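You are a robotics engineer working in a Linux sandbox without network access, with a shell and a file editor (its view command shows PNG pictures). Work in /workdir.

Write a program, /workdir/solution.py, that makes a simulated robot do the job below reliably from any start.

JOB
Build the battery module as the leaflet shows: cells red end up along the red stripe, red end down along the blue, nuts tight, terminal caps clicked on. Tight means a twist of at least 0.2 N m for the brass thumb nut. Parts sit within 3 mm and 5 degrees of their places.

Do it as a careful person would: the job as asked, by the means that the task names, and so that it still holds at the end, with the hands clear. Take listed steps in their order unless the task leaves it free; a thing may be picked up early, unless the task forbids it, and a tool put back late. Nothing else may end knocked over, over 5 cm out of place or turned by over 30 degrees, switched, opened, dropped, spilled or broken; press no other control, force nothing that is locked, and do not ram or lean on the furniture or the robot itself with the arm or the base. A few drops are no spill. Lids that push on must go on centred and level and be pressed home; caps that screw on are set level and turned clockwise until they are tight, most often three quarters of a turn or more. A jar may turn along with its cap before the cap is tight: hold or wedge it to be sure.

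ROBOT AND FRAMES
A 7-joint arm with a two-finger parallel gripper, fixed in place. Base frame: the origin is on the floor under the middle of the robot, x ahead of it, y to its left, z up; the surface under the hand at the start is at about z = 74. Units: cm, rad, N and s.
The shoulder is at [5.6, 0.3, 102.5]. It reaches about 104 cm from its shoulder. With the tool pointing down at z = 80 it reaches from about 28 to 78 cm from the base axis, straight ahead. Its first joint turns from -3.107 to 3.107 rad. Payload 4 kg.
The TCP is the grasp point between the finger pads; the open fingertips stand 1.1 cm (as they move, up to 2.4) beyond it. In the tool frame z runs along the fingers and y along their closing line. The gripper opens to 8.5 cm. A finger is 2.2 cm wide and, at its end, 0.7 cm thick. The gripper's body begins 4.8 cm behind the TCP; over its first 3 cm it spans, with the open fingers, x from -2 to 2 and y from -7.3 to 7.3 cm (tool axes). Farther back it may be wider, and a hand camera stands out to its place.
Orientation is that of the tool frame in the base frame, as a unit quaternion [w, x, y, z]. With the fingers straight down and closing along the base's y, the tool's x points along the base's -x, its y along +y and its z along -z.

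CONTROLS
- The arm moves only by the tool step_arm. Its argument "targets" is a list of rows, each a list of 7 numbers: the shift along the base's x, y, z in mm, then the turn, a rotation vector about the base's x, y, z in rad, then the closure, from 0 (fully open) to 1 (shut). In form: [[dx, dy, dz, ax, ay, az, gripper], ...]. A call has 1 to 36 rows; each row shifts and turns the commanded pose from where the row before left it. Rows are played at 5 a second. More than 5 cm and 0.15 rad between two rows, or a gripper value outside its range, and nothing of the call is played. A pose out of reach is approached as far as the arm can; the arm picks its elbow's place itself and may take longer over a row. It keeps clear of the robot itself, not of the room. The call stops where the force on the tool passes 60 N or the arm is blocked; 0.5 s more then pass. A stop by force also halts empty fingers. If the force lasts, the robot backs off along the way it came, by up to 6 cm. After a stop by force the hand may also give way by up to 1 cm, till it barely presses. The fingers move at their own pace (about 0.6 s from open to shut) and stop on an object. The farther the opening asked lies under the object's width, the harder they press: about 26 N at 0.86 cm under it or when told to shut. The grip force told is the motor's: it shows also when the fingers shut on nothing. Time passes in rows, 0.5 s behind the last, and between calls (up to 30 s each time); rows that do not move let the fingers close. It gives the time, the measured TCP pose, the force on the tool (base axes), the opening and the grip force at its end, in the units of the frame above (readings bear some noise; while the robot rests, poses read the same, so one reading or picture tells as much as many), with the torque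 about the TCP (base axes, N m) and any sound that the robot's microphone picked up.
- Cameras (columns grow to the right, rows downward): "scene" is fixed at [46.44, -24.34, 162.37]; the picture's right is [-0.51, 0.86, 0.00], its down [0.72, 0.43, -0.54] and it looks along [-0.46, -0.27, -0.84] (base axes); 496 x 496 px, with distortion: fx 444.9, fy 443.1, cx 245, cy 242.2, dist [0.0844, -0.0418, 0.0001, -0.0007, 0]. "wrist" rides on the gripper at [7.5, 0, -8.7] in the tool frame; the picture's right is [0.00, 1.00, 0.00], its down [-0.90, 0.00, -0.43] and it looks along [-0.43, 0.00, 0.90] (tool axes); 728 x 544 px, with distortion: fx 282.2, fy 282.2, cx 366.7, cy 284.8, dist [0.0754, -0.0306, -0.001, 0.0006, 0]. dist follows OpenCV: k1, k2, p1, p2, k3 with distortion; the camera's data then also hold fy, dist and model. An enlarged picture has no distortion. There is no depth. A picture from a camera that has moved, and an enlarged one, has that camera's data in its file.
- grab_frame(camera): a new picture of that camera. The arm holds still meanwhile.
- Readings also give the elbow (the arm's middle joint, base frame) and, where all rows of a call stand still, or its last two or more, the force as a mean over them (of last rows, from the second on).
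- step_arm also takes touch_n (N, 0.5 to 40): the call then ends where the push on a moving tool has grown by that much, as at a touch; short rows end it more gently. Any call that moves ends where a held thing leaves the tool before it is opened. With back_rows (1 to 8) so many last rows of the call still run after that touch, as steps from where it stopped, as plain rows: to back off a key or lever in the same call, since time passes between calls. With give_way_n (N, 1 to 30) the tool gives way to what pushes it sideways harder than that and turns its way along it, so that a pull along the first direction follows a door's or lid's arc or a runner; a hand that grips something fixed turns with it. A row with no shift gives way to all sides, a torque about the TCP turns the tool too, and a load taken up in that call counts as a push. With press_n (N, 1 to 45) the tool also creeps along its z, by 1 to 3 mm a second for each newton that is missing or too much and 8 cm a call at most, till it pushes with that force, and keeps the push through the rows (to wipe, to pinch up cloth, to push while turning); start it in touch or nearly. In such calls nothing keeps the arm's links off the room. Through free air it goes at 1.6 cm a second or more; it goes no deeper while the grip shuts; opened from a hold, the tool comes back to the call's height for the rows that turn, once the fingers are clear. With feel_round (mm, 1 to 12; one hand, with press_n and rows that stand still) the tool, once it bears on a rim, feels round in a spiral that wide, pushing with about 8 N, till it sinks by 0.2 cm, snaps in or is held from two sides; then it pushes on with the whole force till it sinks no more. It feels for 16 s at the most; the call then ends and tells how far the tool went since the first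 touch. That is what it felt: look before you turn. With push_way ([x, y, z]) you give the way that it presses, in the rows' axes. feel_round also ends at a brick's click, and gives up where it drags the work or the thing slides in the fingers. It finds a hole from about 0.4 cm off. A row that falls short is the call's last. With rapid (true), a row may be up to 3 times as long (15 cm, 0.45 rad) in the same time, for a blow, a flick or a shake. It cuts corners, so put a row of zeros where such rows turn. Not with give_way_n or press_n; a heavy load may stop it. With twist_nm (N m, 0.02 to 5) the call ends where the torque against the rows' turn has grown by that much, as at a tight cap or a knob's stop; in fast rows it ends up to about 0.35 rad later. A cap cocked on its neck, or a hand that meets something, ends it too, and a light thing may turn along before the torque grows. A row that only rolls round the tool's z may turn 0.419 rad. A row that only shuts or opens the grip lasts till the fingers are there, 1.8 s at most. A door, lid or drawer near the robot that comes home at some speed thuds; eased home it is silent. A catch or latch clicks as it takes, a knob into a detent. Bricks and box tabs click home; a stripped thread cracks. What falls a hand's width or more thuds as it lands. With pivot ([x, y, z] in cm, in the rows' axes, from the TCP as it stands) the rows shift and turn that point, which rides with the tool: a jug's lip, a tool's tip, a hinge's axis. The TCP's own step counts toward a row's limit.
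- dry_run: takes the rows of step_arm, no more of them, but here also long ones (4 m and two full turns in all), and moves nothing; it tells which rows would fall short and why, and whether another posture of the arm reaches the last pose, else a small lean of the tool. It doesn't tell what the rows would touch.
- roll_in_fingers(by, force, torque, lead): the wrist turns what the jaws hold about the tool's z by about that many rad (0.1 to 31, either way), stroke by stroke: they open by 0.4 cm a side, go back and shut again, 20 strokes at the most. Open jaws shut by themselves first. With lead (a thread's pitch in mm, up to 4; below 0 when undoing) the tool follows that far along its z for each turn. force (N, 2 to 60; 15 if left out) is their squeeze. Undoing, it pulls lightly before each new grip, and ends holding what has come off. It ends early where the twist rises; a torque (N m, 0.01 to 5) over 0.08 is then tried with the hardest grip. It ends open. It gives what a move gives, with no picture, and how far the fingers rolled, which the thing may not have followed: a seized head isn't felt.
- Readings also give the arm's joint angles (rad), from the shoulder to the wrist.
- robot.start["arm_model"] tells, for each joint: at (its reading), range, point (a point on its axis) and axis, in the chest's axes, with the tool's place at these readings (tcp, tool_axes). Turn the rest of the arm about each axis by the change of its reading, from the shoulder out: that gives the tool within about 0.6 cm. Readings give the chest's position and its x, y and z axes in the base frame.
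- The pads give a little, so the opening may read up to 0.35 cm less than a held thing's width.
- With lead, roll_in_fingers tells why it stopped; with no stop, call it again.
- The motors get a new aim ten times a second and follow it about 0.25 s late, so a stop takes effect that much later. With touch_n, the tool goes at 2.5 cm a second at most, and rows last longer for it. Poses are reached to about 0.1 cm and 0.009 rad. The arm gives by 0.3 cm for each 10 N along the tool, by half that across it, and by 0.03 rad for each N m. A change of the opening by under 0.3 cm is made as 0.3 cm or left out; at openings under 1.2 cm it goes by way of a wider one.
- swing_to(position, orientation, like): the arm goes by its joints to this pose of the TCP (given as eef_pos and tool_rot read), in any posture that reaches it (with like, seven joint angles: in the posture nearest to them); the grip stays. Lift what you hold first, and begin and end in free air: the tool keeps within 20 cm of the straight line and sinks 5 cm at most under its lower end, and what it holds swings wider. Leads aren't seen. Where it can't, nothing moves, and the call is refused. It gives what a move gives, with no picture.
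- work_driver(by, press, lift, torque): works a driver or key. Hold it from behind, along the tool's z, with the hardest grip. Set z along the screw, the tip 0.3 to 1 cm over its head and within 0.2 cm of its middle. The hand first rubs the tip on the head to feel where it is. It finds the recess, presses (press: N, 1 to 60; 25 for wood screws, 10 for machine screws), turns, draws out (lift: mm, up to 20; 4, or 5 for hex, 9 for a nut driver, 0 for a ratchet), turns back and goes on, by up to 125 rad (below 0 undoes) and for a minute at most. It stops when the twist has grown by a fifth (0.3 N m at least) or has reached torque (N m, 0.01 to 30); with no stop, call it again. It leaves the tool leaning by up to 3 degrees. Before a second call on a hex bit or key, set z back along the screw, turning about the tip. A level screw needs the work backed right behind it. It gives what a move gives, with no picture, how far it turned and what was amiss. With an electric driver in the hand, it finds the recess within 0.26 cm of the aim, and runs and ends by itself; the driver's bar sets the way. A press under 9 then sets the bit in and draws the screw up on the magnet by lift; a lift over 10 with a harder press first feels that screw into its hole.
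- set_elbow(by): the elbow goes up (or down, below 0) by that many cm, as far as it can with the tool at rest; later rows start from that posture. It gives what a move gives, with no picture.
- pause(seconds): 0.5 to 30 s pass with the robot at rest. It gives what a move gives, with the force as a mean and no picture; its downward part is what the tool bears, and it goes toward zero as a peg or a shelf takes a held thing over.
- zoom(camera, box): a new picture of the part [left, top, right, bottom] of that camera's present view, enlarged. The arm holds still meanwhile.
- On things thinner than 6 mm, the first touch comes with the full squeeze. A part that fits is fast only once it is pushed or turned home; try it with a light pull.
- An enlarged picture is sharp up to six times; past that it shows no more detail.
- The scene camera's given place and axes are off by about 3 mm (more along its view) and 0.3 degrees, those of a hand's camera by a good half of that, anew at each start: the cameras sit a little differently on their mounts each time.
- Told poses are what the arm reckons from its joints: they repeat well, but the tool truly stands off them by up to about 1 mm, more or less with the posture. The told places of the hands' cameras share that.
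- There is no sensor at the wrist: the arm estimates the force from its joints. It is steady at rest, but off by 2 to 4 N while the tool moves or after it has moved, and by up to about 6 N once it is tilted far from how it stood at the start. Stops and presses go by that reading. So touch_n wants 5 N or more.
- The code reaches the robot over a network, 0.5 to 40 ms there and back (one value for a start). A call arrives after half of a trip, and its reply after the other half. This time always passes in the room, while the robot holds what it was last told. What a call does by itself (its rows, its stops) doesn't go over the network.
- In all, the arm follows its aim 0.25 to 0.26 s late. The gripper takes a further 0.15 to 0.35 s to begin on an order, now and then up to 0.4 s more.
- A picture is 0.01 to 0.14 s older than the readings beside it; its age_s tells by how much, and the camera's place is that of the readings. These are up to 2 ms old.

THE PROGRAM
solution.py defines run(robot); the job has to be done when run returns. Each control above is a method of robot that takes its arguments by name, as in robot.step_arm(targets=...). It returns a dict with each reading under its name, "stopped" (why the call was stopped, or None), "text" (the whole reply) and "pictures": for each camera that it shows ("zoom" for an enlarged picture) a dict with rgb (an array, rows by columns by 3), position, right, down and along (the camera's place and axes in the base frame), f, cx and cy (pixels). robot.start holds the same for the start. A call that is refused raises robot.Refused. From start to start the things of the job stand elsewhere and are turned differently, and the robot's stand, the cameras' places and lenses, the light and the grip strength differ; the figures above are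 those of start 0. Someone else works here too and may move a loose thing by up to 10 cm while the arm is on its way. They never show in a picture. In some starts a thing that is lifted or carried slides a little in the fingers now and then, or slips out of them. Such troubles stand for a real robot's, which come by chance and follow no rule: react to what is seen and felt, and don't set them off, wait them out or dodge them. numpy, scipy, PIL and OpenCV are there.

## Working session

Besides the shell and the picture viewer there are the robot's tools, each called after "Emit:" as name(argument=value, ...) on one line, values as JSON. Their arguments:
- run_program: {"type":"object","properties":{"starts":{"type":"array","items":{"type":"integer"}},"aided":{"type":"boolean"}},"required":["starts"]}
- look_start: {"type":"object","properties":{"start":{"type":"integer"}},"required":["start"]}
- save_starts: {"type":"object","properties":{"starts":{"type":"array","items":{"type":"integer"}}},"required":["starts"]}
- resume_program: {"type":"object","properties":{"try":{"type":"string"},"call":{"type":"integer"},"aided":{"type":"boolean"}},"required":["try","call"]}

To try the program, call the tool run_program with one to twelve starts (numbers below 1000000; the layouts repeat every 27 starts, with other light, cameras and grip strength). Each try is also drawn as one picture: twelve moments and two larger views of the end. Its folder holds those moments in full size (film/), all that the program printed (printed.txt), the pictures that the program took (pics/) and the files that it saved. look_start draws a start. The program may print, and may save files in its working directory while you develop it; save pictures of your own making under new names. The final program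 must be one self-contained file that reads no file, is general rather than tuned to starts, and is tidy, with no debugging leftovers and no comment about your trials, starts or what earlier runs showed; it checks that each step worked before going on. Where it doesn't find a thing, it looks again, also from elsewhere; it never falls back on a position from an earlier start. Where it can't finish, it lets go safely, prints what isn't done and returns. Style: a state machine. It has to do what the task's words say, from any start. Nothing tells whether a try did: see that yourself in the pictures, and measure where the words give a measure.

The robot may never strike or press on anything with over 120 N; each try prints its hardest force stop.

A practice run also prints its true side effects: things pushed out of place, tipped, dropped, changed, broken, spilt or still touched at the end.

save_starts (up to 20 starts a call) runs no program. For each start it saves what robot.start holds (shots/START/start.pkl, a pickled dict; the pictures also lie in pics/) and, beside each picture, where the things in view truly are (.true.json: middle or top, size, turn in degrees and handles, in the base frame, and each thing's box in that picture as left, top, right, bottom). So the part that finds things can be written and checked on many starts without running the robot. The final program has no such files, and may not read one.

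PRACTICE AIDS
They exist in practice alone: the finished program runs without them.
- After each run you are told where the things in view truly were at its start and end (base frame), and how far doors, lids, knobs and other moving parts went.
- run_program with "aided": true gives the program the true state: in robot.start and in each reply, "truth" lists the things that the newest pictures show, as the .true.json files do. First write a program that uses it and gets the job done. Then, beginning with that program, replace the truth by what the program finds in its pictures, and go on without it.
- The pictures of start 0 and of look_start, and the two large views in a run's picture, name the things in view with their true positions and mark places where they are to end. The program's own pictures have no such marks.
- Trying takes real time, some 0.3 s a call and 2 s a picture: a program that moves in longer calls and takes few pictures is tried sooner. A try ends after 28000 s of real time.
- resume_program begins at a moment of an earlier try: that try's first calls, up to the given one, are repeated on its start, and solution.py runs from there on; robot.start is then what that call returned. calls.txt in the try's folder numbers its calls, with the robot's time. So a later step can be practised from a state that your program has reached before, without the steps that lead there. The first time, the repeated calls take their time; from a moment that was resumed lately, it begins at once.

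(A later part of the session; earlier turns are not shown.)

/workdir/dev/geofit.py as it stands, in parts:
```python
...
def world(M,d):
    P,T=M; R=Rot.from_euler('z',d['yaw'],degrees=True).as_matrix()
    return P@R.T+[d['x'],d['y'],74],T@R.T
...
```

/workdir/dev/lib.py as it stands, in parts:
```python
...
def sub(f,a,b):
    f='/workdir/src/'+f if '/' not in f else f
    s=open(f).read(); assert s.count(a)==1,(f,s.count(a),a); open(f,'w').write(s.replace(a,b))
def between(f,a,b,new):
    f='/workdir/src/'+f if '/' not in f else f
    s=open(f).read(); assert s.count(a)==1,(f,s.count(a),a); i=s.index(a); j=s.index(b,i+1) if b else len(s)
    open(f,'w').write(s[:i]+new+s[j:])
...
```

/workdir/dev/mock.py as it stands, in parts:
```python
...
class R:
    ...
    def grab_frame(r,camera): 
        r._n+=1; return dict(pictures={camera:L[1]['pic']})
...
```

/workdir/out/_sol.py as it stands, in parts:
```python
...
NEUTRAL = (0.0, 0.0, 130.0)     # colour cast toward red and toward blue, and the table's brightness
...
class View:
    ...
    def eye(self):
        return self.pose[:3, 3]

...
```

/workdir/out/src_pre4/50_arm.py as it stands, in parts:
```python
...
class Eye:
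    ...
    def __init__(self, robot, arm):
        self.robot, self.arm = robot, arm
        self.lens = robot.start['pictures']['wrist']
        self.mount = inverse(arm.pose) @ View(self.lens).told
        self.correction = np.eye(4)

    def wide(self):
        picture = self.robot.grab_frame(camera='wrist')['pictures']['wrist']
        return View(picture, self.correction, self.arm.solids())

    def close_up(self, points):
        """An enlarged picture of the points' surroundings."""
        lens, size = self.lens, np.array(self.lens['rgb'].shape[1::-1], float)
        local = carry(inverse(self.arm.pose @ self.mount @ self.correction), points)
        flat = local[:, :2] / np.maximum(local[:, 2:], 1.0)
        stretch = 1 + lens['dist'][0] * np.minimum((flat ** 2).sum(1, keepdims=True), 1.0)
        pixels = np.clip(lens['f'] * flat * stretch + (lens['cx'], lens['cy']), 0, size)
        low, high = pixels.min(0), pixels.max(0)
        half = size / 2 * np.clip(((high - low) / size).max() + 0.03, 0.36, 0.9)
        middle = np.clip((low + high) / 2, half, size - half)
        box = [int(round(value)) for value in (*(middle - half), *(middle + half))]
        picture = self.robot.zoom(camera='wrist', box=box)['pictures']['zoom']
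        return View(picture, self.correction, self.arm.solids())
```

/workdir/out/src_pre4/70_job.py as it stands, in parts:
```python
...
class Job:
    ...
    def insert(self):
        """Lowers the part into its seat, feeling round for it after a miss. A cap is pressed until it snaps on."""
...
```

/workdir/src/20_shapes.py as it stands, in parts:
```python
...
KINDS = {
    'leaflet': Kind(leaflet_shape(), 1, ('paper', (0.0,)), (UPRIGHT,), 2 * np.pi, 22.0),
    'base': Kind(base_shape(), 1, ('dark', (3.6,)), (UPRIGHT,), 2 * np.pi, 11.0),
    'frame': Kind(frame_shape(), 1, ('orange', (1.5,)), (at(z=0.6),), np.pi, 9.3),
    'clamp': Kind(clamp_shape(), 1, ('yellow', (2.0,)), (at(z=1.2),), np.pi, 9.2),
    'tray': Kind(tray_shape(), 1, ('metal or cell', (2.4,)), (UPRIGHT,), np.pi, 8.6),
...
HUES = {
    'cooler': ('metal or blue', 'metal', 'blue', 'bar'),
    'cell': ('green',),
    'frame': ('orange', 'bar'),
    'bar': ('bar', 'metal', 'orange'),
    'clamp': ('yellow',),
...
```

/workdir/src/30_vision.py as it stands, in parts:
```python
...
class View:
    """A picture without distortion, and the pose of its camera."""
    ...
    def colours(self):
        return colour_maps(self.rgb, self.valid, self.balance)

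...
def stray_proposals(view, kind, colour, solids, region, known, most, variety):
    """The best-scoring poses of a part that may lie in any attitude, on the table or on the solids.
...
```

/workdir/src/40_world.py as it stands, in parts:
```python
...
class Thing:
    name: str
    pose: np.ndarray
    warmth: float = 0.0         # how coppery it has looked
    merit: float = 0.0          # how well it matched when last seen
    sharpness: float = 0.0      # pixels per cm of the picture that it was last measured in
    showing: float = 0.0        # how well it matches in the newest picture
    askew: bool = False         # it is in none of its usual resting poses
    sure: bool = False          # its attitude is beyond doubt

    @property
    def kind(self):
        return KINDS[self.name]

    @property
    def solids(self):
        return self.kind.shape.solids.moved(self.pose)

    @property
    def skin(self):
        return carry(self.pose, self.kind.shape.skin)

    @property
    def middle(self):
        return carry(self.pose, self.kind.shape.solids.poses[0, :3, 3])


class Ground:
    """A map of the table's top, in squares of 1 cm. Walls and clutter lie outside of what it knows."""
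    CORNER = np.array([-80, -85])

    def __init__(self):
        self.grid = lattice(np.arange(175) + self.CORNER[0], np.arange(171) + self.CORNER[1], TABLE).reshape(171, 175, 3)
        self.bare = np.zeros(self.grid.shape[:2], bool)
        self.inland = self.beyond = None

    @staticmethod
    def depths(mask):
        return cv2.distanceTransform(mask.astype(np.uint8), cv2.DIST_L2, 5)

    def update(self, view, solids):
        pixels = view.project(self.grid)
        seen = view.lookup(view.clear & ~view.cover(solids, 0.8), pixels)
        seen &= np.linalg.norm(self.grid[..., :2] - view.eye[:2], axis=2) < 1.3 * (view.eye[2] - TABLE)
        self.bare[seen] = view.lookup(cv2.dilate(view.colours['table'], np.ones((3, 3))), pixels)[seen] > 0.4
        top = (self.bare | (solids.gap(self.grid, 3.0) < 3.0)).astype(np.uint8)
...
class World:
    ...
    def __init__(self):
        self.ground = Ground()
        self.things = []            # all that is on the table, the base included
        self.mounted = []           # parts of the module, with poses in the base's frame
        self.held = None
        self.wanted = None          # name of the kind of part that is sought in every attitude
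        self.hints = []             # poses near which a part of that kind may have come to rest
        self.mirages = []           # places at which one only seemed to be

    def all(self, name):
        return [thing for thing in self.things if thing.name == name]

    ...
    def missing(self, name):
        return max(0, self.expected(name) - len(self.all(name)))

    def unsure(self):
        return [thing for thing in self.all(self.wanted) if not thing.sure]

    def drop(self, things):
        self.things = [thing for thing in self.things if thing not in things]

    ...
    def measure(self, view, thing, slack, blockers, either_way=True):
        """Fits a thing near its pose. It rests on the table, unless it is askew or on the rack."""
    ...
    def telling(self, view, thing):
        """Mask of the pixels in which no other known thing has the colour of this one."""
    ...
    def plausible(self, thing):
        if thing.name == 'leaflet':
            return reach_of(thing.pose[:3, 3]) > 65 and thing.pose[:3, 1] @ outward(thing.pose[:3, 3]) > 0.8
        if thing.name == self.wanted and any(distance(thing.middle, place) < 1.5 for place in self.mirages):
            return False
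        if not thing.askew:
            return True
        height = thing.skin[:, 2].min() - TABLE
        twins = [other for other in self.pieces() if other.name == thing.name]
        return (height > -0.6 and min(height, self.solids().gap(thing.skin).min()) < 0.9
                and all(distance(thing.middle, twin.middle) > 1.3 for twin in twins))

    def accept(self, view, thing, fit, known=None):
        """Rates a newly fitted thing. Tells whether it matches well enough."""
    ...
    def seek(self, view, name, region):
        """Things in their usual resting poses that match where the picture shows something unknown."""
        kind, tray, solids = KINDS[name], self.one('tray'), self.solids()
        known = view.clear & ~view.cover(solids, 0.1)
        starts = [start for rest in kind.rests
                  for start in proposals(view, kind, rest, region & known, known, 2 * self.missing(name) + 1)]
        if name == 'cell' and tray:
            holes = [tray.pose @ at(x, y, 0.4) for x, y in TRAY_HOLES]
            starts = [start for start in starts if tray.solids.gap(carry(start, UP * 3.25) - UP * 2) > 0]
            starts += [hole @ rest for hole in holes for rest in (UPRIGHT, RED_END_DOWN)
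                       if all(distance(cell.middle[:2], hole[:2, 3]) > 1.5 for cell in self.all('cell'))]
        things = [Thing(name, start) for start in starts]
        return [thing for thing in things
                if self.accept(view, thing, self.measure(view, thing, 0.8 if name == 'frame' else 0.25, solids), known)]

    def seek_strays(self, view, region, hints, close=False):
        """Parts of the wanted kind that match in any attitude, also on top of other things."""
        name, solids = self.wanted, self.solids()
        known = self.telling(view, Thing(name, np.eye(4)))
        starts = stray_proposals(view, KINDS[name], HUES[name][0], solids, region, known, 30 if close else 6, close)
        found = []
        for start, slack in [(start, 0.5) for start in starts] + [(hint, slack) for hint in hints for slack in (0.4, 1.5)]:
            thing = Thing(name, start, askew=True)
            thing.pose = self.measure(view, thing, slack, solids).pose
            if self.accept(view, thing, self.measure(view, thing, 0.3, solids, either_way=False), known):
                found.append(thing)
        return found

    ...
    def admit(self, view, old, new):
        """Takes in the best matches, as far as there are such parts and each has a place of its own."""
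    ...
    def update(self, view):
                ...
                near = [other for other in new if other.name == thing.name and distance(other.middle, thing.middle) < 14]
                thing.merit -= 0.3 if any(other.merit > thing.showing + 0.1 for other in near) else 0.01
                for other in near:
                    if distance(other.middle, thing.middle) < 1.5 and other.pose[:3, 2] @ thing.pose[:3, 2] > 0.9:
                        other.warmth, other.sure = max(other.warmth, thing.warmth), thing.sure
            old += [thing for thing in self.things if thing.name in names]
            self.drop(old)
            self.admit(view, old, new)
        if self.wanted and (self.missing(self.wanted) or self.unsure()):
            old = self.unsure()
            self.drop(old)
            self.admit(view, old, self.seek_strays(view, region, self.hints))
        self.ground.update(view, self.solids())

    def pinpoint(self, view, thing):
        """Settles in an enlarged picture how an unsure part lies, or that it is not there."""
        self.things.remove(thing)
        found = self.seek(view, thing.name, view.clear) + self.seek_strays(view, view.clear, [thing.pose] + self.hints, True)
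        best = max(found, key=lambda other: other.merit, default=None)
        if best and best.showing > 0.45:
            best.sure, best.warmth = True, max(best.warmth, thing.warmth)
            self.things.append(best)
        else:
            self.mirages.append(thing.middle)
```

```bash
cd /workdir; tail -n +301 src/70_job.py
```

```text
        """Lowers the open fingers to a pose, the last stretch by touch."""
        arm = self.arm
        arm.ask_opening(opening)
        height = arm.aim[2, 3] - tool[2, 3]
        above = within_reach(shifted(tool, UP * height))
        arm.follow([above] * 2 + line(above, shifted(tool, UP * min(clear, height))))
        if arm.feel(tool, 9) and arm.pose[2, 3] > tool[2, 3] + 0.25:
            raise Setback('the fingers met something on the way down')

    def centre_on(self, thing, grip):
        """Makes sure that the part is between the open fingers, and evens them out."""
        arm, before = self.arm, thing.pose
        fit = self.world.measure(self.eye.wide(), thing, 0.25, self.world.solids(but=[thing]), either_way=False)
        if fit.share < 0.25:
            return
        if fit.support < 0.4:
            raise Setback('the part is not between the fingers')
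        thing.pose = fit.pose
        centred = shifted(grip.tool, (carry(thing.pose, grip.centre) - carry(before, grip.centre)) * (1, 1, 0))
        if distance(arm.pose[:3, 3], centred[:3, 3]) > (0.05 if thing.name == 'nut' else 0.1):
            arm.go(centred, 0.05)

    def squeeze(self, grip):
        arm = self.arm
        arm.grip(grip.width - 1.0)
        if not grip.width - 0.45 < arm.opening < grip.width + 0.2:
            opening = arm.opening
            arm.grip(grip.opening)
            raise Setback(f'the fingers closed to {opening} cm, not on the part')

    def take(self):
        if self.look_from_above(self.plan.grip.tool):
            thing = min(self.suitable(), key=lambda thing: distance(thing.middle, self.plan.thing.middle), default=None)
            if thing is None or distance(thing.middle, self.plan.thing.middle) > 3:
                return self.choose
            self.plan = self.plan_for(thing)
            return self.take if self.plan else self.choose
        thing, grip = self.plan.thing, self.plan.grip
        self.reach_down(grip.tool, grip.opening, min(grip.lift + 1.0, 4.5))
        self.centre_on(thing, grip)
        self.squeeze(grip)
        off_centre = carry(inverse(self.arm.pose) @ thing.pose, grip.centre) - carry(grip.in_hand, grip.centre)
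        self.in_hand, self.misses = shifted(grip.in_hand, off_centre * (1, 0, 1)), 0
        self.world.things.remove(thing)
        self.world.held = thing
        self.arm.go(shifted(self.arm.aim, UP * grip.lift), pace=1.5)
        return self.bring if self.plan.mounts else self.set_down

    def measure_held(self, view):
        """Measures how the part sits in the fingers: as before, slid down, or shifted and turned."""
        held, tool = self.world.held, self.arm.pose
        self.carry_along()
        ahead = unit(np.cross(tool[:3, 1], -UP))
        axes = np.column_stack([ahead, tool[:3, 1], np.cross(ahead, tool[:3, 1])])
        pivot, blockers = carry(held.pose, self.plan.grip.centre), self.world.solids(but=[held])
        spin = float(HOLDS[held.name].is_round and held.kind.span > 0)
        lean = 0.02 if held.kind.radius > 2 or held.name == 'cell' else 0.002

        def fitted(pitch, *sigma):
            start = nudged(held.pose, (0, 0, 0, 0, pitch, 0), pivot, axes)[0]
            return fit_edges(view, held.kind.shape, start, np.array(sigma), blockers, pivot=pivot, axes=axes)

        fit = fitted(0, 0.012, 0.04, 0.3, lean / 2, lean, 0.004 + 0.03 * spin)
        for pitch in (0, 0.3, -0.3, 0.6, -0.6, 0.9, -0.9):
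            loose = fitted(pitch, 0.3, 0.05, 0.4, 2 * lean, 0.12, 0.004 + 0.1 * spin)
            fit = loose if loose.support > fit.support + (0.08 if lean > 0.01 else 0.15) else fit
            if fit.support > 0.55:
                break
        if fit.support < 0.4:
            raise Setback('the part was not seen in the fingers')
        held.pose, self.in_hand = fit.pose, inverse(tool) @ fit.pose

    def let_go(self, play):
        self.arm.grip(self.plan.grip.width + play)
        held, self.world.held = self.world.held, None
        return held

    def set_down(self):
        """Puts the held part down on the table."""
        goal, arm, held = self.plan.goal, self.arm, self.world.held
        self.travel(within_reach(shifted(goal, UP * 3.0) @ inverse(self.in_hand)))
        view = self.eye.wide()
        self.measure_held(view)
        self.world.update(view)
        if self.world.solids(but=[held]).gap(carry(goal, held.kind.shape.solids.skin(0.8))).min() < 0.5:
            raise Setback('the free place is taken')
        if not np.isfinite(strain(goal @ inverse(self.in_hand), STRETCH + 0.5)):
            raise Setback('the part has turned in the fingers')
        arm.go(shifted(goal, UP * 0.7) @ inverse(self.in_hand))
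        arm.feel(shifted(goal, -UP * 0.2) @ inverse(self.in_hand), 6, pace=0.2)
        self.let_go(1.0)
        held.pose, held.sharpness = goal, 0.0
        self.world.things.append(held)
        self.withdraw(8.5)
        return self.choose

    def rake(self):
        """Draws the clamp plate along its rest until it is within reach."""
        plate, arm = self.world.one('clamp'), self.arm
        raking = self.planner.raking(plate)
        if raking is None:
            raise Setback('the clamp plate is out of reach')
        hook, end = raking
        if self.look_from_above(hook):
            return self.choose
        self.reach_down(hook, RAKE_OPENING)
        arm.feel(end, 15)
        way = (arm.pose[:3, 3] - hook[:3, 3]) * (1, 1, 0)
        plate.pose, plate.sharpness = shifted(plate.pose, way - RAKE_GAP * unit(way)), 0.0
        arm.go(shifted(arm.aim, -RAKE_GAP * unit(way)))
        self.withdraw(8.5)
        return self.choose

    # ---- mounting it

    def over_seat(self, rise=0.0, aside=0.0):
        """The tool pose that holds the part so far above and beside its seat."""
        return self.site @ at(y=aside, z=rise) @ self.plan.goal @ inverse(self.in_hand)

    def height_left(self):
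        return self.arm.pose[2, 3] - self.over_seat()[2, 3]

    def check_grip(self):
        """Makes sure that the part can still be seated as it sits in the fingers."""
        tool, held = self.over_seat(), self.world.held
        room = self.planner.hand_room(tool, self.plan.grip.width + 0.5, self.world.solids(but=[held]))
        askew = held.name == 'nut' and (np.hypot(*self.in_hand[:2, 3]) > 0.16 or tool[2, 2] > -0.9994)
        if askew or room < -0.05 or not np.isfinite(strain(tool, STRETCH + 0.7)):
            raise Setback('the part has shifted in the fingers')

    def bring(self):
        """Carries the part over the module and looks at both."""
        self.site = self.base.pose
        self.travel(within_reach(self.over_seat(max(SAFE_HEIGHT - 0.7 - self.step.place[2], self.step.entry + 1.2))))
        view = self.eye.wide()
        self.measure_held(view)
        self.world.update(view)
        moved = distance(self.site[:3, 3], self.base.pose[:3, 3]) > 1.0
        self.site = self.base.pose
        self.check_grip()
        return self.bring if moved else self.align

    def align(self):
        """Brings the part to just above its seat, by pictures that show both."""
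        step, arm, held = self.step, self.arm, self.world.held
        rise = step.entry + 0.55
        aside = 0.2 * np.sign(step.place[1]) if step.name == 'cell' else 0.0
        arm.go(within_reach(self.over_seat(max(rise, self.height_left()), aside)), 0.07)
        if arm.feel(self.over_seat(rise, aside), 9):
            raise Setback('the part met something above its seat')
        for _ in range(4):
            self.carry_along()
            target = carry(self.site, circle(*step.place[:2], step.place[2] + step.entry, 3.0, 8))
            view = self.eye.close_up(np.vstack(held.solids.hulls(0.6) + [target]))
            self.measure_held(view)
            self.locate_module(view)
            self.check_grip()
            corners = carry(self.in_hand, np.vstack(held.kind.shape.solids.hulls()))
            miss = carry(self.over_seat(rise, aside), corners) - carry(arm.pose, corners)
            if np.linalg.norm(miss[:, :2], axis=1).max() < 0.15:
                arm.go(self.over_seat(rise), 0.04)
                return self.screw if step.name == 'nut' else self.insert
            arm.go(self.over_seat(rise, aside), 0.05)
        raise Setback('the part could not be lined up')

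    def insert(self):
        """Lowers the part into its seat, feeling round for it after a miss. A cap is pressed until it snaps on."""
        arm, is_cap = self.arm, 'cap' in self.step.name
        force = 26 + 4 * self.misses if is_cap else 10 + 3 * self.misses
        arm.feel(self.over_seat(-0.03 * force), force, pace=0.2)
        if self.misses and self.height_left() > self.step.entry - 0.4 and not is_cap:
            arm.feel_round(10)
        if self.height_left() < 0.25 and (not is_cap or arm.snapped):
            return self.release
        self.misses += 1
        arm.go(self.over_seat(self.step.entry + 0.55))
        if self.misses > 2:
            raise Setback('the part does not go in')
        return self.align

    def screw(self):
        """Sets the nut on its post and runs it down to just above the clamp plate."""
        arm, turned = self.arm, 0.0
        arm.feel(self.over_seat(0.35), 6, pace=0.1)
        if self.height_left() > 0.75:
            raise Setback('the nut does not go onto its post')
        self.world.held, nut = None, self.world.held
        while turned < RUN_DOWN - 1:
            turned += arm.roll(RUN_DOWN - turned)
            if arm.reading['stopped']:
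                break
        self.world.held = nut
        return self.release

    def release(self):
        part = self.let_go(1.2 if self.step.name == 'nut' else 0.55)
        part.pose = self.plan.goal
        self.world.mounted.append(part)
        return self.verify

    def mounted_part(self):
        """The part that sits at the present step's place."""
        return min((part for part in self.world.mounted if part.name == self.step.name),
                   key=lambda part: distance(part.pose[:2, 3], self.step.place[:2]))

    def tighten(self):
        """Turns a nut that is on its post until it is tight."""
        arm = self.arm

        def tool(site):
            tools = [grip.tool for grip in upright_grips(Thing('nut', site @ self.mounted_part().pose), tilts=(0,))]
            return min(tools, key=lambda T: strain(T) + self.step.preference(inverse(site) @ T))

        self.look_from_above(tool(self.base.pose))
        self.reach_down(shifted(tool(self.base.pose), UP * 1.8), 3.8)
        self.locate_module(self.eye.wide())
        self.reach_down(tool(self.site), 3.8)
        for _ in range(3):
            arm.roll(15, torque=NUT_TWIST)
            if arm.reading['stopped']:
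                break
        if 'torque asked' not in arm.text:
            raise Setback('the nut did not come tight')
        return self.verify

    def verify(self):
        """Checks in a picture that the part sits in its place."""
        part = self.mounted_part()
        view = self.withdraw(SAFE_HEIGHT + 1.5)
        self.world.mounted.remove(part)
        self.locate_module(view)
        seat = self.site @ part.pose
        fit = fit_edges(view, part.kind.shape, seat, np.array([0.03, 0.03, 0.25, 0.01, 0.01, 0.005]), self.world.solids())
        if fit.support < 0.4 or abs(fit.pose[2, 3] - seat[2, 3]) > 0.35:
            raise Setback(f'the {self.step.label} is not in its place')
        self.world.mounted.append(part)
        self.steps.pop(0)
        self.patience, self.planner.shunned = PATIENCE, []
        return self.choose

    # ---- troubles and the end

    def holds_part(self):
        if self.world.held and self.arm.opening < self.plan.grip.width - 0.5:
            self.world.held = None
        return self.world.held is not None

    def recover(self):
        """Gets the hand clear and looks anew. A part that is still held is set aside, to be taken afresh."""
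        if not self.holds_part():
            self.withdraw()
            return self.choose if self.world.things else self.survey
        self.rise()
        held = self.world.held
        grip = replace(self.plan.grip, in_hand=self.in_hand)
        attitude = round(held.pose[2, 2]) if held.name == 'cell' else 1
        plan = self.planner.placing(held, grip, attitude, lambda: 0.0)
        if plan is None:
            raise Setback('there is no place to set the part aside')
        self.plan = plan
        return self.set_down

    def give_up(self):
        """Lets go safely and tells what is left."""
        try:
            if self.holds_part():
                self.recover()()
            self.rise(20)
        except (Setback, self.robot.Refused):
            self.arm.feel(shifted(self.arm.aim, -UP * 15), 6)
            self.arm.grip(self.arm.opening + 1.0)
            self.arm.play([shifted(self.arm.aim, UP * 12)])
        print('Not done: ' + (', '.join(step.label for step in self.steps) if self.steps else 'the whole module'))

    def finish(self):
        self.rise(20)
        print('The module is built.')


def run(robot):
    Job(robot).run()
```

```bash
cd /workdir; cat dev/build.py dev/tail.py dev/lib.py dev/replay.py dev/mock.py dev/ll.sh; ls dev out runs | head -150
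```

```text
"""build.py [final] | [resume SNAPFILE]"""
import glob,sys,re
src=''.join(open(f).read() for f in sorted(glob.glob('/workdir/src/*.py')))
if sys.argv[1:2]!=['final']:
    job=src[src.index('class Job'):]
    states=sorted(set(re.findall(r'return self\.(\w+)\b(?![(.\[])',job)+re.findall(r'(?:else|=) self\.(\w+)\b(?![(.\[])',job))&set(re.findall(r'\n    def (\w+)\(self\)',job))-set(re.findall(r'@property\n    def (\w+)',job)))
    res=repr(open(sys.argv[2],'rb').read()) if sys.argv[1:2]==['resume'] else None
    src+=f'\n\nSTATES = {states}\nRESUME = {res}\n'+open('/workdir/dev/tail.py').read()
compile(src,'s','exec'); open('/workdir/solution.py','w').write(src); print(len(src.split('\n')),'lines')


# ======== development logging (not part of the final program)
import pickle as _pk, time as _time, traceback as _tb, builtins as _bi
_LOG = open('log.txt', 'w'); _J = [None]
np.set_printoptions(precision=3, suppress=True, linewidth=200)
def _log(*a):
    j = _J[0]
    _bi.print(f"[{j.robot._n} {j.arm.reading['time_s']:.0f}s]" if j else '', *a, file=_LOG, flush=True)
def print(*a):
    _log('PRINT', *a); _bi.print(f"[{_J[0].robot._n}]", *[str(x)[:150] for x in a])
_NAME = {id(k.shape): n for n, k in KINDS.items()}
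_fit_edges = fit_edges; _QUIET = [0]
def _draw(view, items):
    im = np.ascontiguousarray(view.rgb.astype(np.uint8))
    for label, shape, T, bl in items:
        e, _ = edges_in_sight(view, shape, T, bl)
        uv = view.project(carry(T, e[:, :3]))
        for u, v in uv: cv2.circle(im, (int(round(u*16)), int(round(v*16))), 9, (255, 0, 255), -1, cv2.LINE_AA, 4)
        if len(uv) and label: cv2.putText(im, label, (int(uv[:, 0].min()), int(uv[:, 1].min())-2), 0, 0.35, (255, 255, 0), 1, cv2.LINE_AA)
    cv2.imwrite(f'v{view.n:04d}.jpg', im[..., ::-1], [1, 88])
def fit_edges(view, shape, start, sigma, blockers=Solids(), **k):
    f = _fit_edges(view, shape, start, sigma, blockers, **k)
    if not _QUIET[0]:
        ax = k.get('axes', np.eye(3)); piv = k.get('pivot', start[:3, 3]); D = f.pose @ inverse(start)
        _log('   fit', view.n, _NAME.get(id(shape), 'module'), f'sup {f.support:.2f} sh {f.share:.2f} d', (carry(D, piv)-piv) @ ax, 'r', turn_vector(D[:3, :3]) @ ax, 'at', f.pose[:3, 3])
        view.items.append(('', shape, f.pose, blockers)); _draw(view, view.items)
    return f
def _wrap_eye(name):
    g = getattr(Eye, name)
    def w(self, *a):
        v = g(self, *a); v.n = self.robot._n; v.items = []
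        j = _J[0]
        _pk.dump(dict(n=v.n, tool=self.arm.pose, w=self.arm.opening, corr=self.correction, in_hand=j.in_hand, table=j.world.table, held=j.world.held and j.world.held.name,
                      things=[(t.name, t.pose, t.merit, t.warmth, t.sharpness) for t in j.world.things], mounted=[(t.name, t.pose) for t in j.world.mounted]), _STATE); _STATE.flush()
        return v
    setattr(Eye, name, w)
_STATE = open('state.pkl', 'wb')
_wrap_eye('wide'); _wrap_eye('close_up')
_update = World.update
def _upd(self, view):
    before = {id(t): (t.name, t.middle) for t in self.things}; t0 = _time.process_time()
    _QUIET[0] += 1
    try: _update(self, view)
    finally: _QUIET[0] -= 1
    now = [(t.name, t.middle) for t in self.things]
    gone = [f'{n}{p[:2].round(1)}' for n, p in before.values() if not any(m == n and distance(p, q) < 1 for m, q in now)]
    new = [f'{n}{p[:2].round(1)}' for n, p in now if not any(m == n and distance(p, q) < 1 for m, q in before.values())]
    _log('   update', view.n, f'{_time.process_time()-t0:.1f}s', 'gone', gone, 'new', new, 'missing', {n: self.missing(n) for n in KINDS if self.missing(n)})
    view.items += [(t.name + ('v' if t.pose[2, 2] < -.7 else '' if t.pose[2, 2] > .7 else '-'), self.shape_of(t), t.pose, self.solids(but=[t])) for t in self.things]; _draw(view, view.items)
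World.update = _upd
class _Spy:
    def __init__(s, r): s.__dict__['r'] = r
    def __getattr__(s, k):
        a = getattr(s.r, k)
        if k not in ('step_arm', 'roll_in_fingers', 'swing_to', 'pause', 'set_elbow'): return a
        def f(**kw):
            l = a(**kw); rows = kw.get('targets'); o = {x: y for x, y in kw.items() if x not in ('targets', 'position', 'orientation', 'like')}
            snd = [x for x in l['text'].split('\n') if any(w in x.lower() for w in ('sound', 'click', 'thud', 'hear', 'crack'))]
            _log(' ', k if not rows else f'{len(rows)}r {np.sum(rows, 0)[:3]/10}', o or '', 'p', l['eef_pos'], 'F', l['ft_force'], 'w', l['grip_width'], 'j37', round(l['joint angles'][2], 1), round(l['joint angles'][6], 1), (l['stopped'] or '')[:110], snd or '', {x: y for x, y in l.items() if 'roll' in x or 'strokes' in x} or '', l['text'][-300:] if 'feel_round' in kw else '')
            return l
        return f
def _wrap_state(name):
    g = getattr(Job, name)
    def w(self):
        _log('STATE', name, self.steps[0].label if self.steps else '')
        if name in ('release', 'screw'): _log('   left %.2f' % self.height_left(), 'in hand', self.in_hand[:3, 3], self.in_hand[:3, 2])
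        if name in SNAP and self.steps: _pk.dump(_snapshot(self, name), open(f'snap{self.robot._n:04d}.pkl', 'wb'))
        return g(self)
    w.__name__ = name; setattr(Job, name, w)
SNAP = ('choose',)
def _snapshot(j, name):
    T = lambda t: dict(t.__dict__)
    return dict(state=name, n=j.robot._n, things=[T(t) for t in j.world.things], mounted=[T(t) for t in j.world.mounted], table=j.world.table, bare=np.packbits(j.world.bare),
                corr=j.eye.correction, mount=j.eye.mount, lens={k: v for k, v in j.eye.lens.items() if k != 'rgb'}, bearing=j.bearing, left=[s.label for s in j.steps], row=[s.place[0] for s in j.steps if s.name == 'cell'], closure=j.arm.closure)
for _n in STATES: _wrap_state(_n)
def run(robot):
    if RESUME:
        s = _pk.loads(RESUME); j = Job.__new__(Job); j.robot = _Spy(robot); j.arm = Arm(j.robot); j.arm.closure = s['closure']
        if 'eef_pos' not in robot.start: j.arm.reading = robot.pause(seconds=0.5)
        j.eye = Eye.__new__(Eye); j.eye.__dict__.update(robot=j.robot, arm=j.arm, lens=dict(s['lens'], rgb=np.zeros((544, 728, 3))), mount=s['mount'], correction=s['corr'])
        j.world = w = World(); j.planner = Planner(w, j.arm); w.table = s['table']; w.bare = np.unpackbits(s['bare'])[:w.bare.size].reshape(w.bare.shape) > 0
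        w.things = [Thing(**t) for t in s['things']]; w.mounted = [Thing(**t) for t in s['mounted']]
        j.bearing = s['bearing']; j.reset(); j.steps = [x for x in leaflet_steps(w.one('base').pose) if x.label in s['left']]
        j.survey = getattr(j, s['state'])
    else: j = Job(_Spy(robot))
    _J[0] = j
    try: j.run()
    except Exception: _log(_tb.format_exc()); _bi.print(_tb.format_exc()[-900:])
    _log('END')
import glob,sys,types,pickle,time
import numpy as np, cv2
def load(upto='99'):
    src=''.join(open(f).read() for f in sorted(glob.glob('/workdir/src/*.py')) if f.split('/')[-1][:2]<=upto)
    open('/workdir/out/_sol.py','w').write(src)
    sys.path.insert(0,'/workdir/out'); import _sol
    return _sol
def overlay(S,view,items,scale=1):
    im=np.ascontiguousarray(view.rgb.astype(np.uint8))
    im[~view.clear]=(im[~view.clear]*0.5+(60,0,60)).astype(np.uint8)
    if scale!=1: im=cv2.resize(im,None,fx=scale,fy=scale,interpolation=cv2.INTER_CUBIC)
    for label,shape,T in items:
        e,_=S.edges_in_sight(view,shape,T,S.Solids())
        uv=(view.project(S.carry(T,e[:,:3]))+.5)*scale-.5
        for u,v in uv: cv2.circle(im,(int(round(u*16)),int(round(v*16))),9,(255,0,255),-1,cv2.LINE_AA,4)
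        if len(uv) and label: cv2.putText(im,label,(int(uv[:,0].min()),int(uv[:,1].min())-2),0,0.35,(255,255,0),1,cv2.LINE_AA)
    return im
def hand(S,l):
    T=S.pose(l['p'],l['R']); return S.hand_in_sight(l['w']).moved(T)
def sub(f,a,b):
    f='/workdir/src/'+f if '/' not in f else f
    s=open(f).read(); assert s.count(a)==1,(f,s.count(a),a); open(f,'w').write(s.replace(a,b))
def between(f,a,b,new):
    f='/workdir/src/'+f if '/' not in f else f
    s=open(f).read(); assert s.count(a)==1,(f,s.count(a),a); i=s.index(a); j=s.index(b,i+1) if b else len(s)
    open(f,'w').write(s[:i]+new+s[j:])
def trace(S):
    W=S.World; m=W.measure
    def measure(self,view,thing,slack,bl,**k):
        f=m(self,view,thing,slack,bl,**k)
        if thing.name in TR:
            sc,sh=self.judge(view,thing,f.pose)
            print('    ',thing.name,'known' if thing in self.things else 'new',np.round(f.pose[:3,3],1),'up%.1f yaw%.0f'%(f.pose[2,2],np.degrees(S.yaw_of(f.pose))),'col %.2f share %.2f sup %.2f'%(sc,sh,f.support))
        return f
    W.measure=measure
import os
TR=os.environ.get('TR','').split(',')
import pickle,json,glob,numpy as np
from PIL import Image
def states(run):
    f=open(f'{run}/state.pkl','rb'); out={}
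    while True:
        try: s=pickle.load(f)
        except EOFError: return out
        out[s['n']]=s
def pics(run):
    """call number (as in the log) -> picture file stem"""
    st=sorted(states(run)); fs=sorted((f for f in glob.glob(f'{run}/pics/*.json') if not f.split('/')[-1].startswith('000')),key=lambda f:int(f.split('/')[-1].split('_')[0]))
    fs=fs[-len(st):] if len(fs)>=len(st) else fs
    return {n:f[:-5] for n,f in zip(st,fs)}
def view(S,run,n,_c={}):
    if run not in _c: _c[run]=(states(run),pics(run))
    st,ps=_c[run]; s=st[n]; p=json.load(open(ps[n]+'.json')); p['rgb']=np.array(Image.open(ps[n]+'.png').convert('RGB'))
    v=S.View(p,s['corr'],S.hand_in_sight(s['w']).moved(s['tool']))
    w=S.World(); w.table=s['table']; w.things=[S.Thing(a,T,wa,m,sh) for a,T,m,wa,sh in s['things']]; w.mounted=[S.Thing(a,T) for a,T in s['mounted']]
    if s['held']: w.held=S.Thing(s['held'],s['tool']@s['in_hand'])
    return v,w,s
def job(S,snap):
    s=pickle.load(open(snap,'rb')); j=S.Job.__new__(S.Job); j.world=w=S.World(); j.planner=S.Planner(w,type('A',(),dict(pose=S.pose(axes=S.pointing_down(0))))); w.table=s['table']
    w.bare=np.unpackbits(s['bare'])[:w.bare.size].reshape(w.bare.shape)>0
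    w.things=[S.Thing(**t) for t in s['things']]; w.mounted=[S.Thing(**t) for t in s['mounted']]
    j.steps=[x for x in S.leaflet_steps(w.one('base').pose) if x.label in s['left']]
    return j
"""logic-only mock: exact motion, perception patched"""
import sys,os; sys.path.insert(0,'/workdir/dev')
from lib import *
import subprocess; subprocess.run(['python','/workdir/dev/build.py'],stdout=subprocess.DEVNULL)
os.makedirs('/tmp/mock',exist_ok=True); os.chdir('/tmp/mock'); sys.path.insert(0,'/workdir')
import solution as S
from scipy.spatial.transform import Rotation as Rot
s=sys.argv[1]
L=pickle.load(open(f'/workdir/runs/008_start{s}/log.pkl','rb'))
class R:
    class Refused(Exception): pass
    def __init__(r):
        r.start=pickle.load(open(f'/workdir/shots/{s}/start.pkl','rb')); r._n=0; r.t=0; r.w=8.52
        w,x,y,z=r.start['tool_rot']; r.T=S.pose(r.start['eef_pos'],Rot.from_quat([x,y,z,w]).as_matrix()); r.k=0; r.rows=0
    def read(r,stop=None,text=''):
        r._n+=1; q=Rot.from_matrix(r.T[:3,:3]).as_quat()
        return dict(time_s=round(r.t,1),eef_pos=r.T[:3,3].round(2).tolist(),tool_rot=[q[3],*q[:3]],ft_force=[0,0,0],moment=[0,0,0],grip_width=r.w,finger_force=0,stopped=stop,text=text,**{'joint angles':[0]*7})
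    def step_arm(r,targets,**k):
        assert 1<=len(targets)<=36
        for row in targets:
            assert np.linalg.norm(row[:3])<=50 and np.linalg.norm(row[3:6])<=.15 and 0<=row[6]<=1,row
            r.T=S.pose(r.T[:3,3]+np.array(row[:3])/10,S.turn(row[3:6])@r.T[:3,:3]); r.t+=.2
            if not np.isfinite(S.strain(r.T,73)) and r._n>2: print('  unreachable',r._n,S.arm_coordinates(r.T).round(2))
        j=S._J[0]; w=8.52*(1-targets[-1][6]); r.t+=.5
        g=j.plan.grip.width if j.plan else 6.2
        r.w=round(max(w,g-.1) if abs(w-(g-1))<.01 else w,2)
        return r.read(text='heard: snap' if k.get('touch_n',0)>20 else '')
    def swing_to(r,position,orientation,like):
        w,x,y,z=orientation; r.T=S.pose(position,Rot.from_quat([x,y,z,w]).as_matrix()); return r.read()
    def set_elbow(r,by): return r.read()
    def pause(r,seconds): return r.read()
    def roll_in_fingers(r,**k):
        r.w=3.8; return r.read('the twist rose' if 'torque' in k else None,'fingers rolled: 14.0\n torque asked')
    def grab_frame(r,camera): 
        r._n+=1; return dict(pictures={camera:L[1]['pic']})
    def zoom(r,camera,box):
        assert 0<=box[0]<box[2]<=728 and 0<=box[1]<box[3]<=544,box
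        r._n+=1; return dict(pictures={'zoom':L[2]['pic']})
def update(W,view):
    if not W.things and not W.mounted:
        for i in (1,3): S._update(W,S.View(L[i]['pic'],hand=hand(S,L[i])))
        S._fit_edges=lambda view,shape,start,*a,**k:S.Fit(start,.9,.9)
S._QUIET[0]=1; S.World.update=update; S.World.confirm0=S.World.confirm
S.World.confirm=lambda W,v,t: True if S._J[0].world.things and S._fit_edges.__name__=='<lambda>' else W.confirm0(v,t)
S.calibrate=lambda v,f,t:(np.eye(4),f[0].pose)
r=R(); t=time.time(); S.run(r); print(s,'calls',r._n,'sim',round(r.t),'cpu',round(time.time()-t))
#!/bin/bash
# compact log: ll.sh RUN FROM TO
awk -v a=${2:-0} -v b=${3:-99999} '{n=substr($1,2)+0} n>=a && n<=b' /workdir/runs/$1/log.txt | sed -E 's/stopped in row ([0-9]+): the force on the tool changed by as much.*/TOUCH \1/; s/ +/ /g; s/\[ /[/g; s/ \]/]/g; s/\{.touch_n.: ([0-9]+)\}/T\1/; s/ gone \[\] new \[\] missing \{\}//' | cut -c1-${W:-190}
dev:
basic.py
build.py
colplot.py
colstat.py
geofit.py
lib.py
ll.sh
mock.py
replay.py
t_cal.py
t_col.py
t_plan.py
t_rake.py
t_start.py
t_survey.py
t_wb.py
tail.py

out:
_sol.py
a.png
b.png
cl0_0.png
cl0_1.png
cl2_0.png
cl2_1.png
cl9_0.png
cl9_1.png
col.png
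colrows.pkl
geo.pkl
job_old.py
k00.png
k01.png
k02.png
k03.png
k04.png
k05.png
k06.png
k07.png
k08.png
k09.png
m.png
src_013
src_pre4
st1.png
st13.png
st142.png
st4.png
sv0_0.png
sv0_1.png
sv10_0.png
sv10_1.png
sv2_0.png
sv2_1.png
sv3_0.png
sv3_1.png
sv7_0.png
sv7_1.png
sv9_0.png
sv9_1.png
w00.png
w01.png
w02.png
w03.png
w04.png
w05.png
w06.png
w07.png
w08.png
w09.png
w10.png
w11.png
w12.png
w13.png

runs:
002_start0
004_start12
005_start12
006_start12
007_start12
007_start39
008_start0
008_start10
008_start2
008_start3
008_start7
008_start9
009_start0
009_start7
009_start9
010_start0
010_start7
010_start9
011_start3
011_start7
011_start9
012_start0
012_start10
012_start2
012_start3
012_start7
012_start9
013_start1
013_start11
013_start12
013_start13
013_start27
013_start29
013_start30
013_start34
013_start4
013_start5
013_start6
013_start8
```

```bash
cd /workdir
grep -c "'base\[" runs/013*/log.txt; grep -h "'base\[" runs/013*/log.txt | grep -v "gone \[\]" | cut -c1-170 | head -20; grep -h PRINT runs/013*/log.txt | cut -c1-150 | sed -E 's/^\[[0-9]+ [0-9]+s\] //' | sort | uniq -c | sort -rn | head -30; grep -n "left the\|leaves\|slipped" runs/013*/log.txt | cut -c1-260 | head
```

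```text
runs/013_start1/log.txt:1
runs/013_start11/log.txt:1
runs/013_start12/log.txt:1
runs/013_start13/log.txt:1
runs/013_start27/log.txt:1
runs/013_start29/log.txt:1
runs/013_start30/log.txt:1
runs/013_start34/log.txt:1
runs/013_start4/log.txt:1
runs/013_start5/log.txt:1
runs/013_start6/log.txt:1
runs/013_start8/log.txt:1
     13 PRINT Setback in move_base: there is no free place for the base
     12 PRINT Setback in choose: no grip was found for the second nut
     12 PRINT Setback in choose: no grip was found for the cell 4 on the red side
      9 PRINT The module is built.
      2 PRINT Setback in take: the part is not between the fingers
      2 PRINT Setback in take: stopped in row 5: the held thing left the tool; the commanded pose is now the measured one
      2 PRINT Setback in align: the part has shifted in the fingers
      1 PRINT Setback in tighten: the nut did not come tight
      1 PRINT Setback in set_down: stopped in row 30: the arm was blocked; the commanded pose is now the measured one
      1 PRINT Setback in set_down: stopped in row 2: the arm was blocked (hand on something outside); the commanded pose is now the measured one
      1 PRINT Setback in set_down: stopped in row 29: the held thing left the tool; the commanded pose is now the measured one
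      1 PRINT Setback in set_down: stopped in row 1: the force on the tool passed its limit at 64 N (the readings are from after the stop); the com
      1 PRINT Setback in set_down: stopped in row 14: the held thing left the tool; the commanded pose is now the measured one
      1 PRINT Setback in recover: stopped in row 4: the held thing left the tool; the commanded pose is now the measured one
      1 PRINT Setback in bring: stopped in row 4: the held thing left the tool; the commanded pose is now the measured one
      1 PRINT Setback in bring: stopped in row 11: the held thing left the tool; the commanded pose is now the measured one
      1 PRINT Not done: the whole module
      1 PRINT Not done: second nut, tightening of the second nut, tightening of the first nut, red cap, black cap
      1 PRINT Not done: cell 4 on the red side, upper frame, copper bus bar, nickel bus bar, clamp plate, first nut, second nut, tightening of the 
runs/013_start12/log.txt:180:[101 181s]   4r [ 0.     0.    10.187]  p [42.94, 44.46, 87.36] F [3.3, -1.6, 1.1] w 0.73 j37 0.6 -2.2 stopped in row 4: the held thing left the tool; the commanded pose is now the measured one   
runs/013_start12/log.txt:181:[101 182s] PRINT Setback in recover: stopped in row 4: the held thing left the tool; the commanded pose is now the measured one
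runs/013_start12/log.txt:589:[341 686s]   18r [ 17.065 -17.742   7.683]  p [63.64, 4.43, 88.11] F [-1.1, 0.1, -0.3] w 1.65 j37 0.1 -0.4 stopped in row 11: the held thing left the tool; the commanded pose is now the measured one ['heard: thud']  
runs/013_start12/log.txt:590:[341 689s] PRINT Setback in bring: stopped in row 11: the held thing left the tool; the commanded pose is now the measured one
runs/013_start34/log.txt:136:[82 131s]   36r [-10.956  20.793  -1.999]  p [58.18, 29.18, 85.76] F [1.0, 0.5, 1.8] w 0.84 j37 -0.8 0.9 stopped in row 29: the held thing left the tool; the commanded pose is now the measured one   
runs/013_start34/log.txt:137:[82 137s] PRINT Setback in set_down: stopped in row 29: the held thing left the tool; the commanded pose is now the measured one
runs/013_start34/log.txt:253:[159 262s]   5r [0.  0.  7.2]  p [31.08, 42.09, 88.24] F [-0.2, -0.1, 0.6] w 0.72 j37 -0.4 -0.5 stopped in row 5: the held thing left the tool; the commanded pose is now the measured one   
runs/013_start34/log.txt:254:[159 264s] PRINT Setback in take: stopped in row 5: the held thing left the tool; the commanded pose is now the measured one
runs/013_start34/log.txt:330:[205 348s]   5r [0.  0.  7.2]  p [50.15, 10.71, 87.54] F [0.4, 0.1, 0.2] w 0.84 j37 -0.3 -0.2 stopped in row 5: the held thing left the tool; the commanded pose is now the measured one   
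runs/013_start34/log.txt:331:[205 349s] PRINT Setback in take: stopped in row 5: the held thing left the tool; the commanded pose is now the measured one
```

```bash
cd /workdir; cat > /tmp/e1.py <<'E'
import sys; sys.path.insert(0,'/workdir/dev')
from lib import *
W='40_world.py'
sub(W,"    sure: bool = False          # its attitude is beyond doubt","    sure: bool = True           # its attitude is beyond doubt")
between(W,"        self.wanted = None ","\n    def all(self","""        self.astray = {}            # kinds that are sought in every attitude, each with poses to try first
        self.mirages = []           # places at which a stray part only seemed to be
""")
sub(W,"        return [thing for thing in self.all(self.wanted) if not thing.sure]\n","""        return [thing for thing in self.things if not thing.sure]

    def lose(self, name, hints=()):
        \"\"\"From now on, a part of this kind may lie anywhere and in any attitude.\"\"\"
        self.astray[name], self.mirages = list(hints), []
""")
sub(W,"if thing.name == self.wanted and any(","if thing.name in self.astray and any(")
sub(W,"        things = [Thing(name, start) for start in starts]\n","        things = [Thing(name, start, sure=name not in self.astray) for start in starts]\n")
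between(W,"    def seek_strays(","    @staticmethod\n    def same_place",'''    def seek_strays(self, view, name, region, hints, close=False):
        """Parts of a kind that match in any attitude, also on top of other things."""
        solids, known = self.solids(), self.telling(view, Thing(name, np.eye(4)))
        starts = stray_proposals(view, KINDS[name], HUES[name][0], solids, region, known, 30 if close else 6, close)
        found = []
        for start, slack in [*itertools.product(starts, [0.5]), *itertools.product(hints, (0.4, 1.5))]:
            thing = Thing(name, start, askew=True, sure=False)
            thing.pose = self.measure(view, thing, slack, solids).pose
            if self.accept(view, thing, self.measure(view, thing, 0.3, solids, either_way=False), known):
                found.append(thing)
        return found

''')
between(W,"        if self.wanted and (self.missing","        self.ground.update",'''        for name, hints in list(self.astray.items()):
            old = [thing for thing in self.all(name) if not thing.sure]
            if old or self.missing(name):
                self.drop(old)
                self.admit(view, old, self.seek_strays(view, name, region, hints))
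            elif not any(thing.askew for thing in self.all(name)):
                del self.astray[name]
''')
sub(W,"""        found = self.seek(view, thing.name, view.clear) + self.seek_strays(view, view.clear, [thing.pose] + self.hints, True)
""","""        hints = [thing.pose] + self.astray.get(thing.name, [])
        found = self.seek(view, thing.name, view.clear) + self.seek_strays(view, thing.name, view.clear, hints, True)
""")
A='50_arm.py'
between(A,"    def wide(self):","    def close_up",'''    def wide(self):
        picture = self.robot.grab_frame(camera='wrist')['pictures']['wrist']
        view = View(picture, self.correction, self.arm.solids(), self.balance)
        self.balance = view.colours['balance']
        return view

''')
sub(A,"        self.correction = np.eye(4)\n","        self.correction, self.balance = np.eye(4), NEUTRAL\n")
sub(A,"['zoom']\n        return View(picture, self.correction, self.arm.solids())","['zoom']\n        return View(picture, self.correction, self.arm.solids(), self.balance)")
E
python /tmp/e1.py; grep -n "wanted\|hints" src/40_world.py; sed -n 150,200p runs/013_start12/log.txt | cut -c1-220
```

```text
123:    def lose(self, name, hints=()):
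125:        self.astray[name], self.mirages = list(hints), []
272:    def seek_strays(self, view, name, region, hints, close=False):
277:        for start, slack in [*itertools.product(starts, [0.5]), *itertools.product(hints, (0.4, 1.5))]:
326:        for name, hints in list(self.astray.items()):
330:                self.admit(view, old, self.seek_strays(view, name, region, hints))
338:        hints = [thing.pose] + self.astray.get(thing.name, [])
339:        found = self.seek(view, thing.name, view.clear) + self.seek_strays(view, thing.name, view.clear, hints, True)
[87 156s]   3r [0.    0.    6.929]  p [67.07, 0.3, 89.47] F [1.2, 0.3, 0.4] w 2.29 j37 0.3 -1.2    
[88 157s]   2r [0. 0. 0.]  p [67.09, 0.29, 89.48] F [1.2, 0.5, 0.8] w 8.51 j37 0.3 -1.2    
[89 159s]    update 89 0.9s gone [] new [] missing {}
[89 159s]    fit 89 module sup 0.68 sh 1.00 d [ 0.009 -0.    -0.005] r [ 0.    -0.     0.001] at [68.44   1.873 73.995]
[89 159s]    fit 89 cell sup 0.69 sh 0.79 d [-0.035 -0.029  0.175] r [ 0.001  0.005 -0.   ] at [67.131  0.024 82.17 ]
[89 159s] STATE choose cell 4 on the blue side
[89 159s] STATE take cell 4 on the blue side
[90 159s]   15r [-19.318  17.339  -4.702]  p [47.82, 17.69, 84.73] F [1.3, -0.1, -0.4] w 8.51 j37 -0.1 -0.6    
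[91 164s]    update 91 0.6s gone [] new [] missing {}
[91 164s] STATE take cell 4 on the blue side
[92 164s]   3r [-0.083 -0.014 -0.771]  p [47.63, 17.67, 83.89] F [0.2, 0.2, -2.0] w 3.23 j37 -0.1 -0.6    
[93 167s]   9r [ 0.04  -0.006 -4.448] {'touch_n': 9} p [47.72, 17.71, 79.55] F [0.5, -0.9, 0.1] w 3.23 j37 -0.1 -0.6    
[94 169s]    fit 94 cell sup 0.81 sh 1.00 d [-0.058  0.025  0.   ] r [ 0. -0. -0.] at [46.304 18.462 74.   ]
[95 169s]   2r [0. 0. 0.]  p [47.72, 17.7, 79.54] F [0.5, -0.9, 0.3] w 1.85 j37 -0.1 -0.6    
[96 170s]   5r [0.  0.  7.2]  p [47.71, 17.65, 86.79] F [0.0, -0.7, -2.1] w 1.8 j37 -0.1 -0.6    
[96 172s] STATE set_down cell 4 on the blue side
[97 172s]   23r [-4.368 24.923 -7.252]  p [43.4, 42.63, 79.55] F [2.8, -0.8, 1.7] w 1.8 j37 0.5 -2.2    
[98 177s]    fit 98 cell sup 0.35 sh 0.89 d [ 0.003  0.054 -0.317] r [-0.     0.02  -0.001] at [47.379 38.772 78.35 ]
[98 177s]    fit 98 cell sup 0.39 sh 0.90 d [ 0.01   0.039 -0.088] r [0.015 0.137 0.003] at [47.351 38.792 78.628]
[98 177s]    fit 98 cell sup 0.40 sh 0.91 d [-0.     0.036 -0.141] r [ 0.025 -0.14   0.001] at [47.33  38.805 78.78 ]
[98 177s]    fit 98 cell sup 0.44 sh 0.99 d [ 0.199  0.023 -1.597] r [-0.032 -0.11   0.001] at [47.242 38.864 77.81 ]
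[98 177s]    fit 98 cell sup 0.41 sh 0.91 d [ 0.484  0.041 -0.245] r [ 0.016 -0.547  0.   ] at [47.715 38.435 78.423]
[98 177s]    fit 98 cell sup 0.44 sh 0.99 d [-0.041  0.015 -1.554] r [-0.018  0.081  0.   ] at [46.925 39.185 77.344]
[98 177s]    fit 98 cell sup 0.42 sh 0.95 d [-0.396  0.027  0.085] r [ 0.014 -0.728  0.   ] at [47.04  39.087 78.606]
[98 177s]    fit 98 cell sup 0.36 sh 0.82 d [ 0.968 -0.154  0.352] r [ 0.05  -0.066 -0.   ] at [46.962 39.651 74.017]
[98 177s]    update 98 1.1s gone [] new [] missing {}
[99 177s]   4r [-0.077  0.053 -4.481]  p [43.36, 42.95, 76.82] F [0.4, -9.3, 35.6] w 1.8 j37 0.6 -2.3    
[100 180s]   1r [-0.066 -0.293 -1.781]  p [42.92, 44.46, 77.09] F [-1.1, 0.3, 7.3] w 1.8 j37 0.6 -2.3 stopped in row 1: the force on the tool passed its limit at 64 N (the readings are from after the stop); the c   
[100 181s] PRINT Setback in set_down: stopped in row 1: the force on the tool passed its limit at 64 N (the readings are from after the stop); the commanded pose is now the measured one
[100 181s] STATE recover cell 4 on the blue side
[101 181s]   4r [ 0.     0.    10.187]  p [42.94, 44.46, 87.36] F [3.3, -1.6, 1.1] w 0.73 j37 0.6 -2.2 stopped in row 4: the held thing left the tool; the commanded pose is now the measured one   
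[101 182s] PRINT Setback in recover: stopped in row 4: the held thing left the tool; the commanded pose is now the measured one
[101 182s] STATE recover cell 4 on the blue side
[102 182s]   2r [0. 0. 0.]  p [42.94, 44.46, 87.36] F [3.4, -1.5, 1.0] w 8.51 j37 0.6 -2.2    
[103 184s]    update 103 1.3s gone [] new ['cell[49.4 40.7]'] missing {}
[103 184s] STATE choose cell 4 on the blue side
[103 184s] STATE take cell 4 on the blue side
[104 184s]   15r [ 6.492 -3.768 -2.56 ]  p [49.44, 40.64, 84.81] F [0.9, 0.1, -0.7] w 8.51 j37 0.1 -1.5    
[105 189s]    update 105 0.5s gone [] new [] missing {}
[105 189s] STATE take cell 4 on the blue side
[106 189s]   4r [-0.073  0.096 -3.71 ]  p [49.35, 40.77, 81.03] F [3.0, 0.3, -0.4] w 3.17 j37 0.1 -1.5    
[107 191s]   9r [ 0.006 -0.004 -4.468] {'touch_n': 9} p [49.35, 40.76, 76.62] F [0.2, 0.2, 0.9] w 3.17 j37 0.1 -1.4    
[108 193s]    fit 108 cell sup 0.70 sh 1.00 d [-0.065  0.031 -0.   ] r [0.    0.    0.003] at [51.674 38.575 74.9  ]
[109 193s]   2r [0. 0. 0.]  p [49.36, 40.77, 76.61] F [0.2, 0.3, 0.8] w 1.8 j37 0.1 -1.5    
[110 195s]   3r [0.  0.  3.5]  p [49.41, 40.82, 80.11] F [0.3, -0.9, -2.2] w 1.8 j37 0.1 -1.5    
[110 196s] STATE set_down cell 4 on the blue side
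[111 196s]   36r [-0.426  0.251  4.762]  p [48.97, 41.11, 84.8] F [0.4, 0.9, -1.6] w 1.8 j37 -0.7 1.2    
[112 204s]   2r [ 0.   0.  -5.3]  p [48.96, 41.14, 79.55] F [-0.3, 1.0, 0.2] w 1.8 j37 -0.6 1.2    
[113 205s]    fit 113 cell sup 0.73 sh 1.00 d [-0.012 -0.031  0.049] r [ 0.     0.002 -0.001] at [46.738 43.417 77.796]
[113 205s]    fit 113 cell sup 0.70 sh 1.00 d [-0.083 -0.032  0.15 ] r [ 0.001 -0.013 -0.001] at [46.786 43.363 77.648]
[113 205s]    update 113 0.5s gone [] new [] missing {}
```

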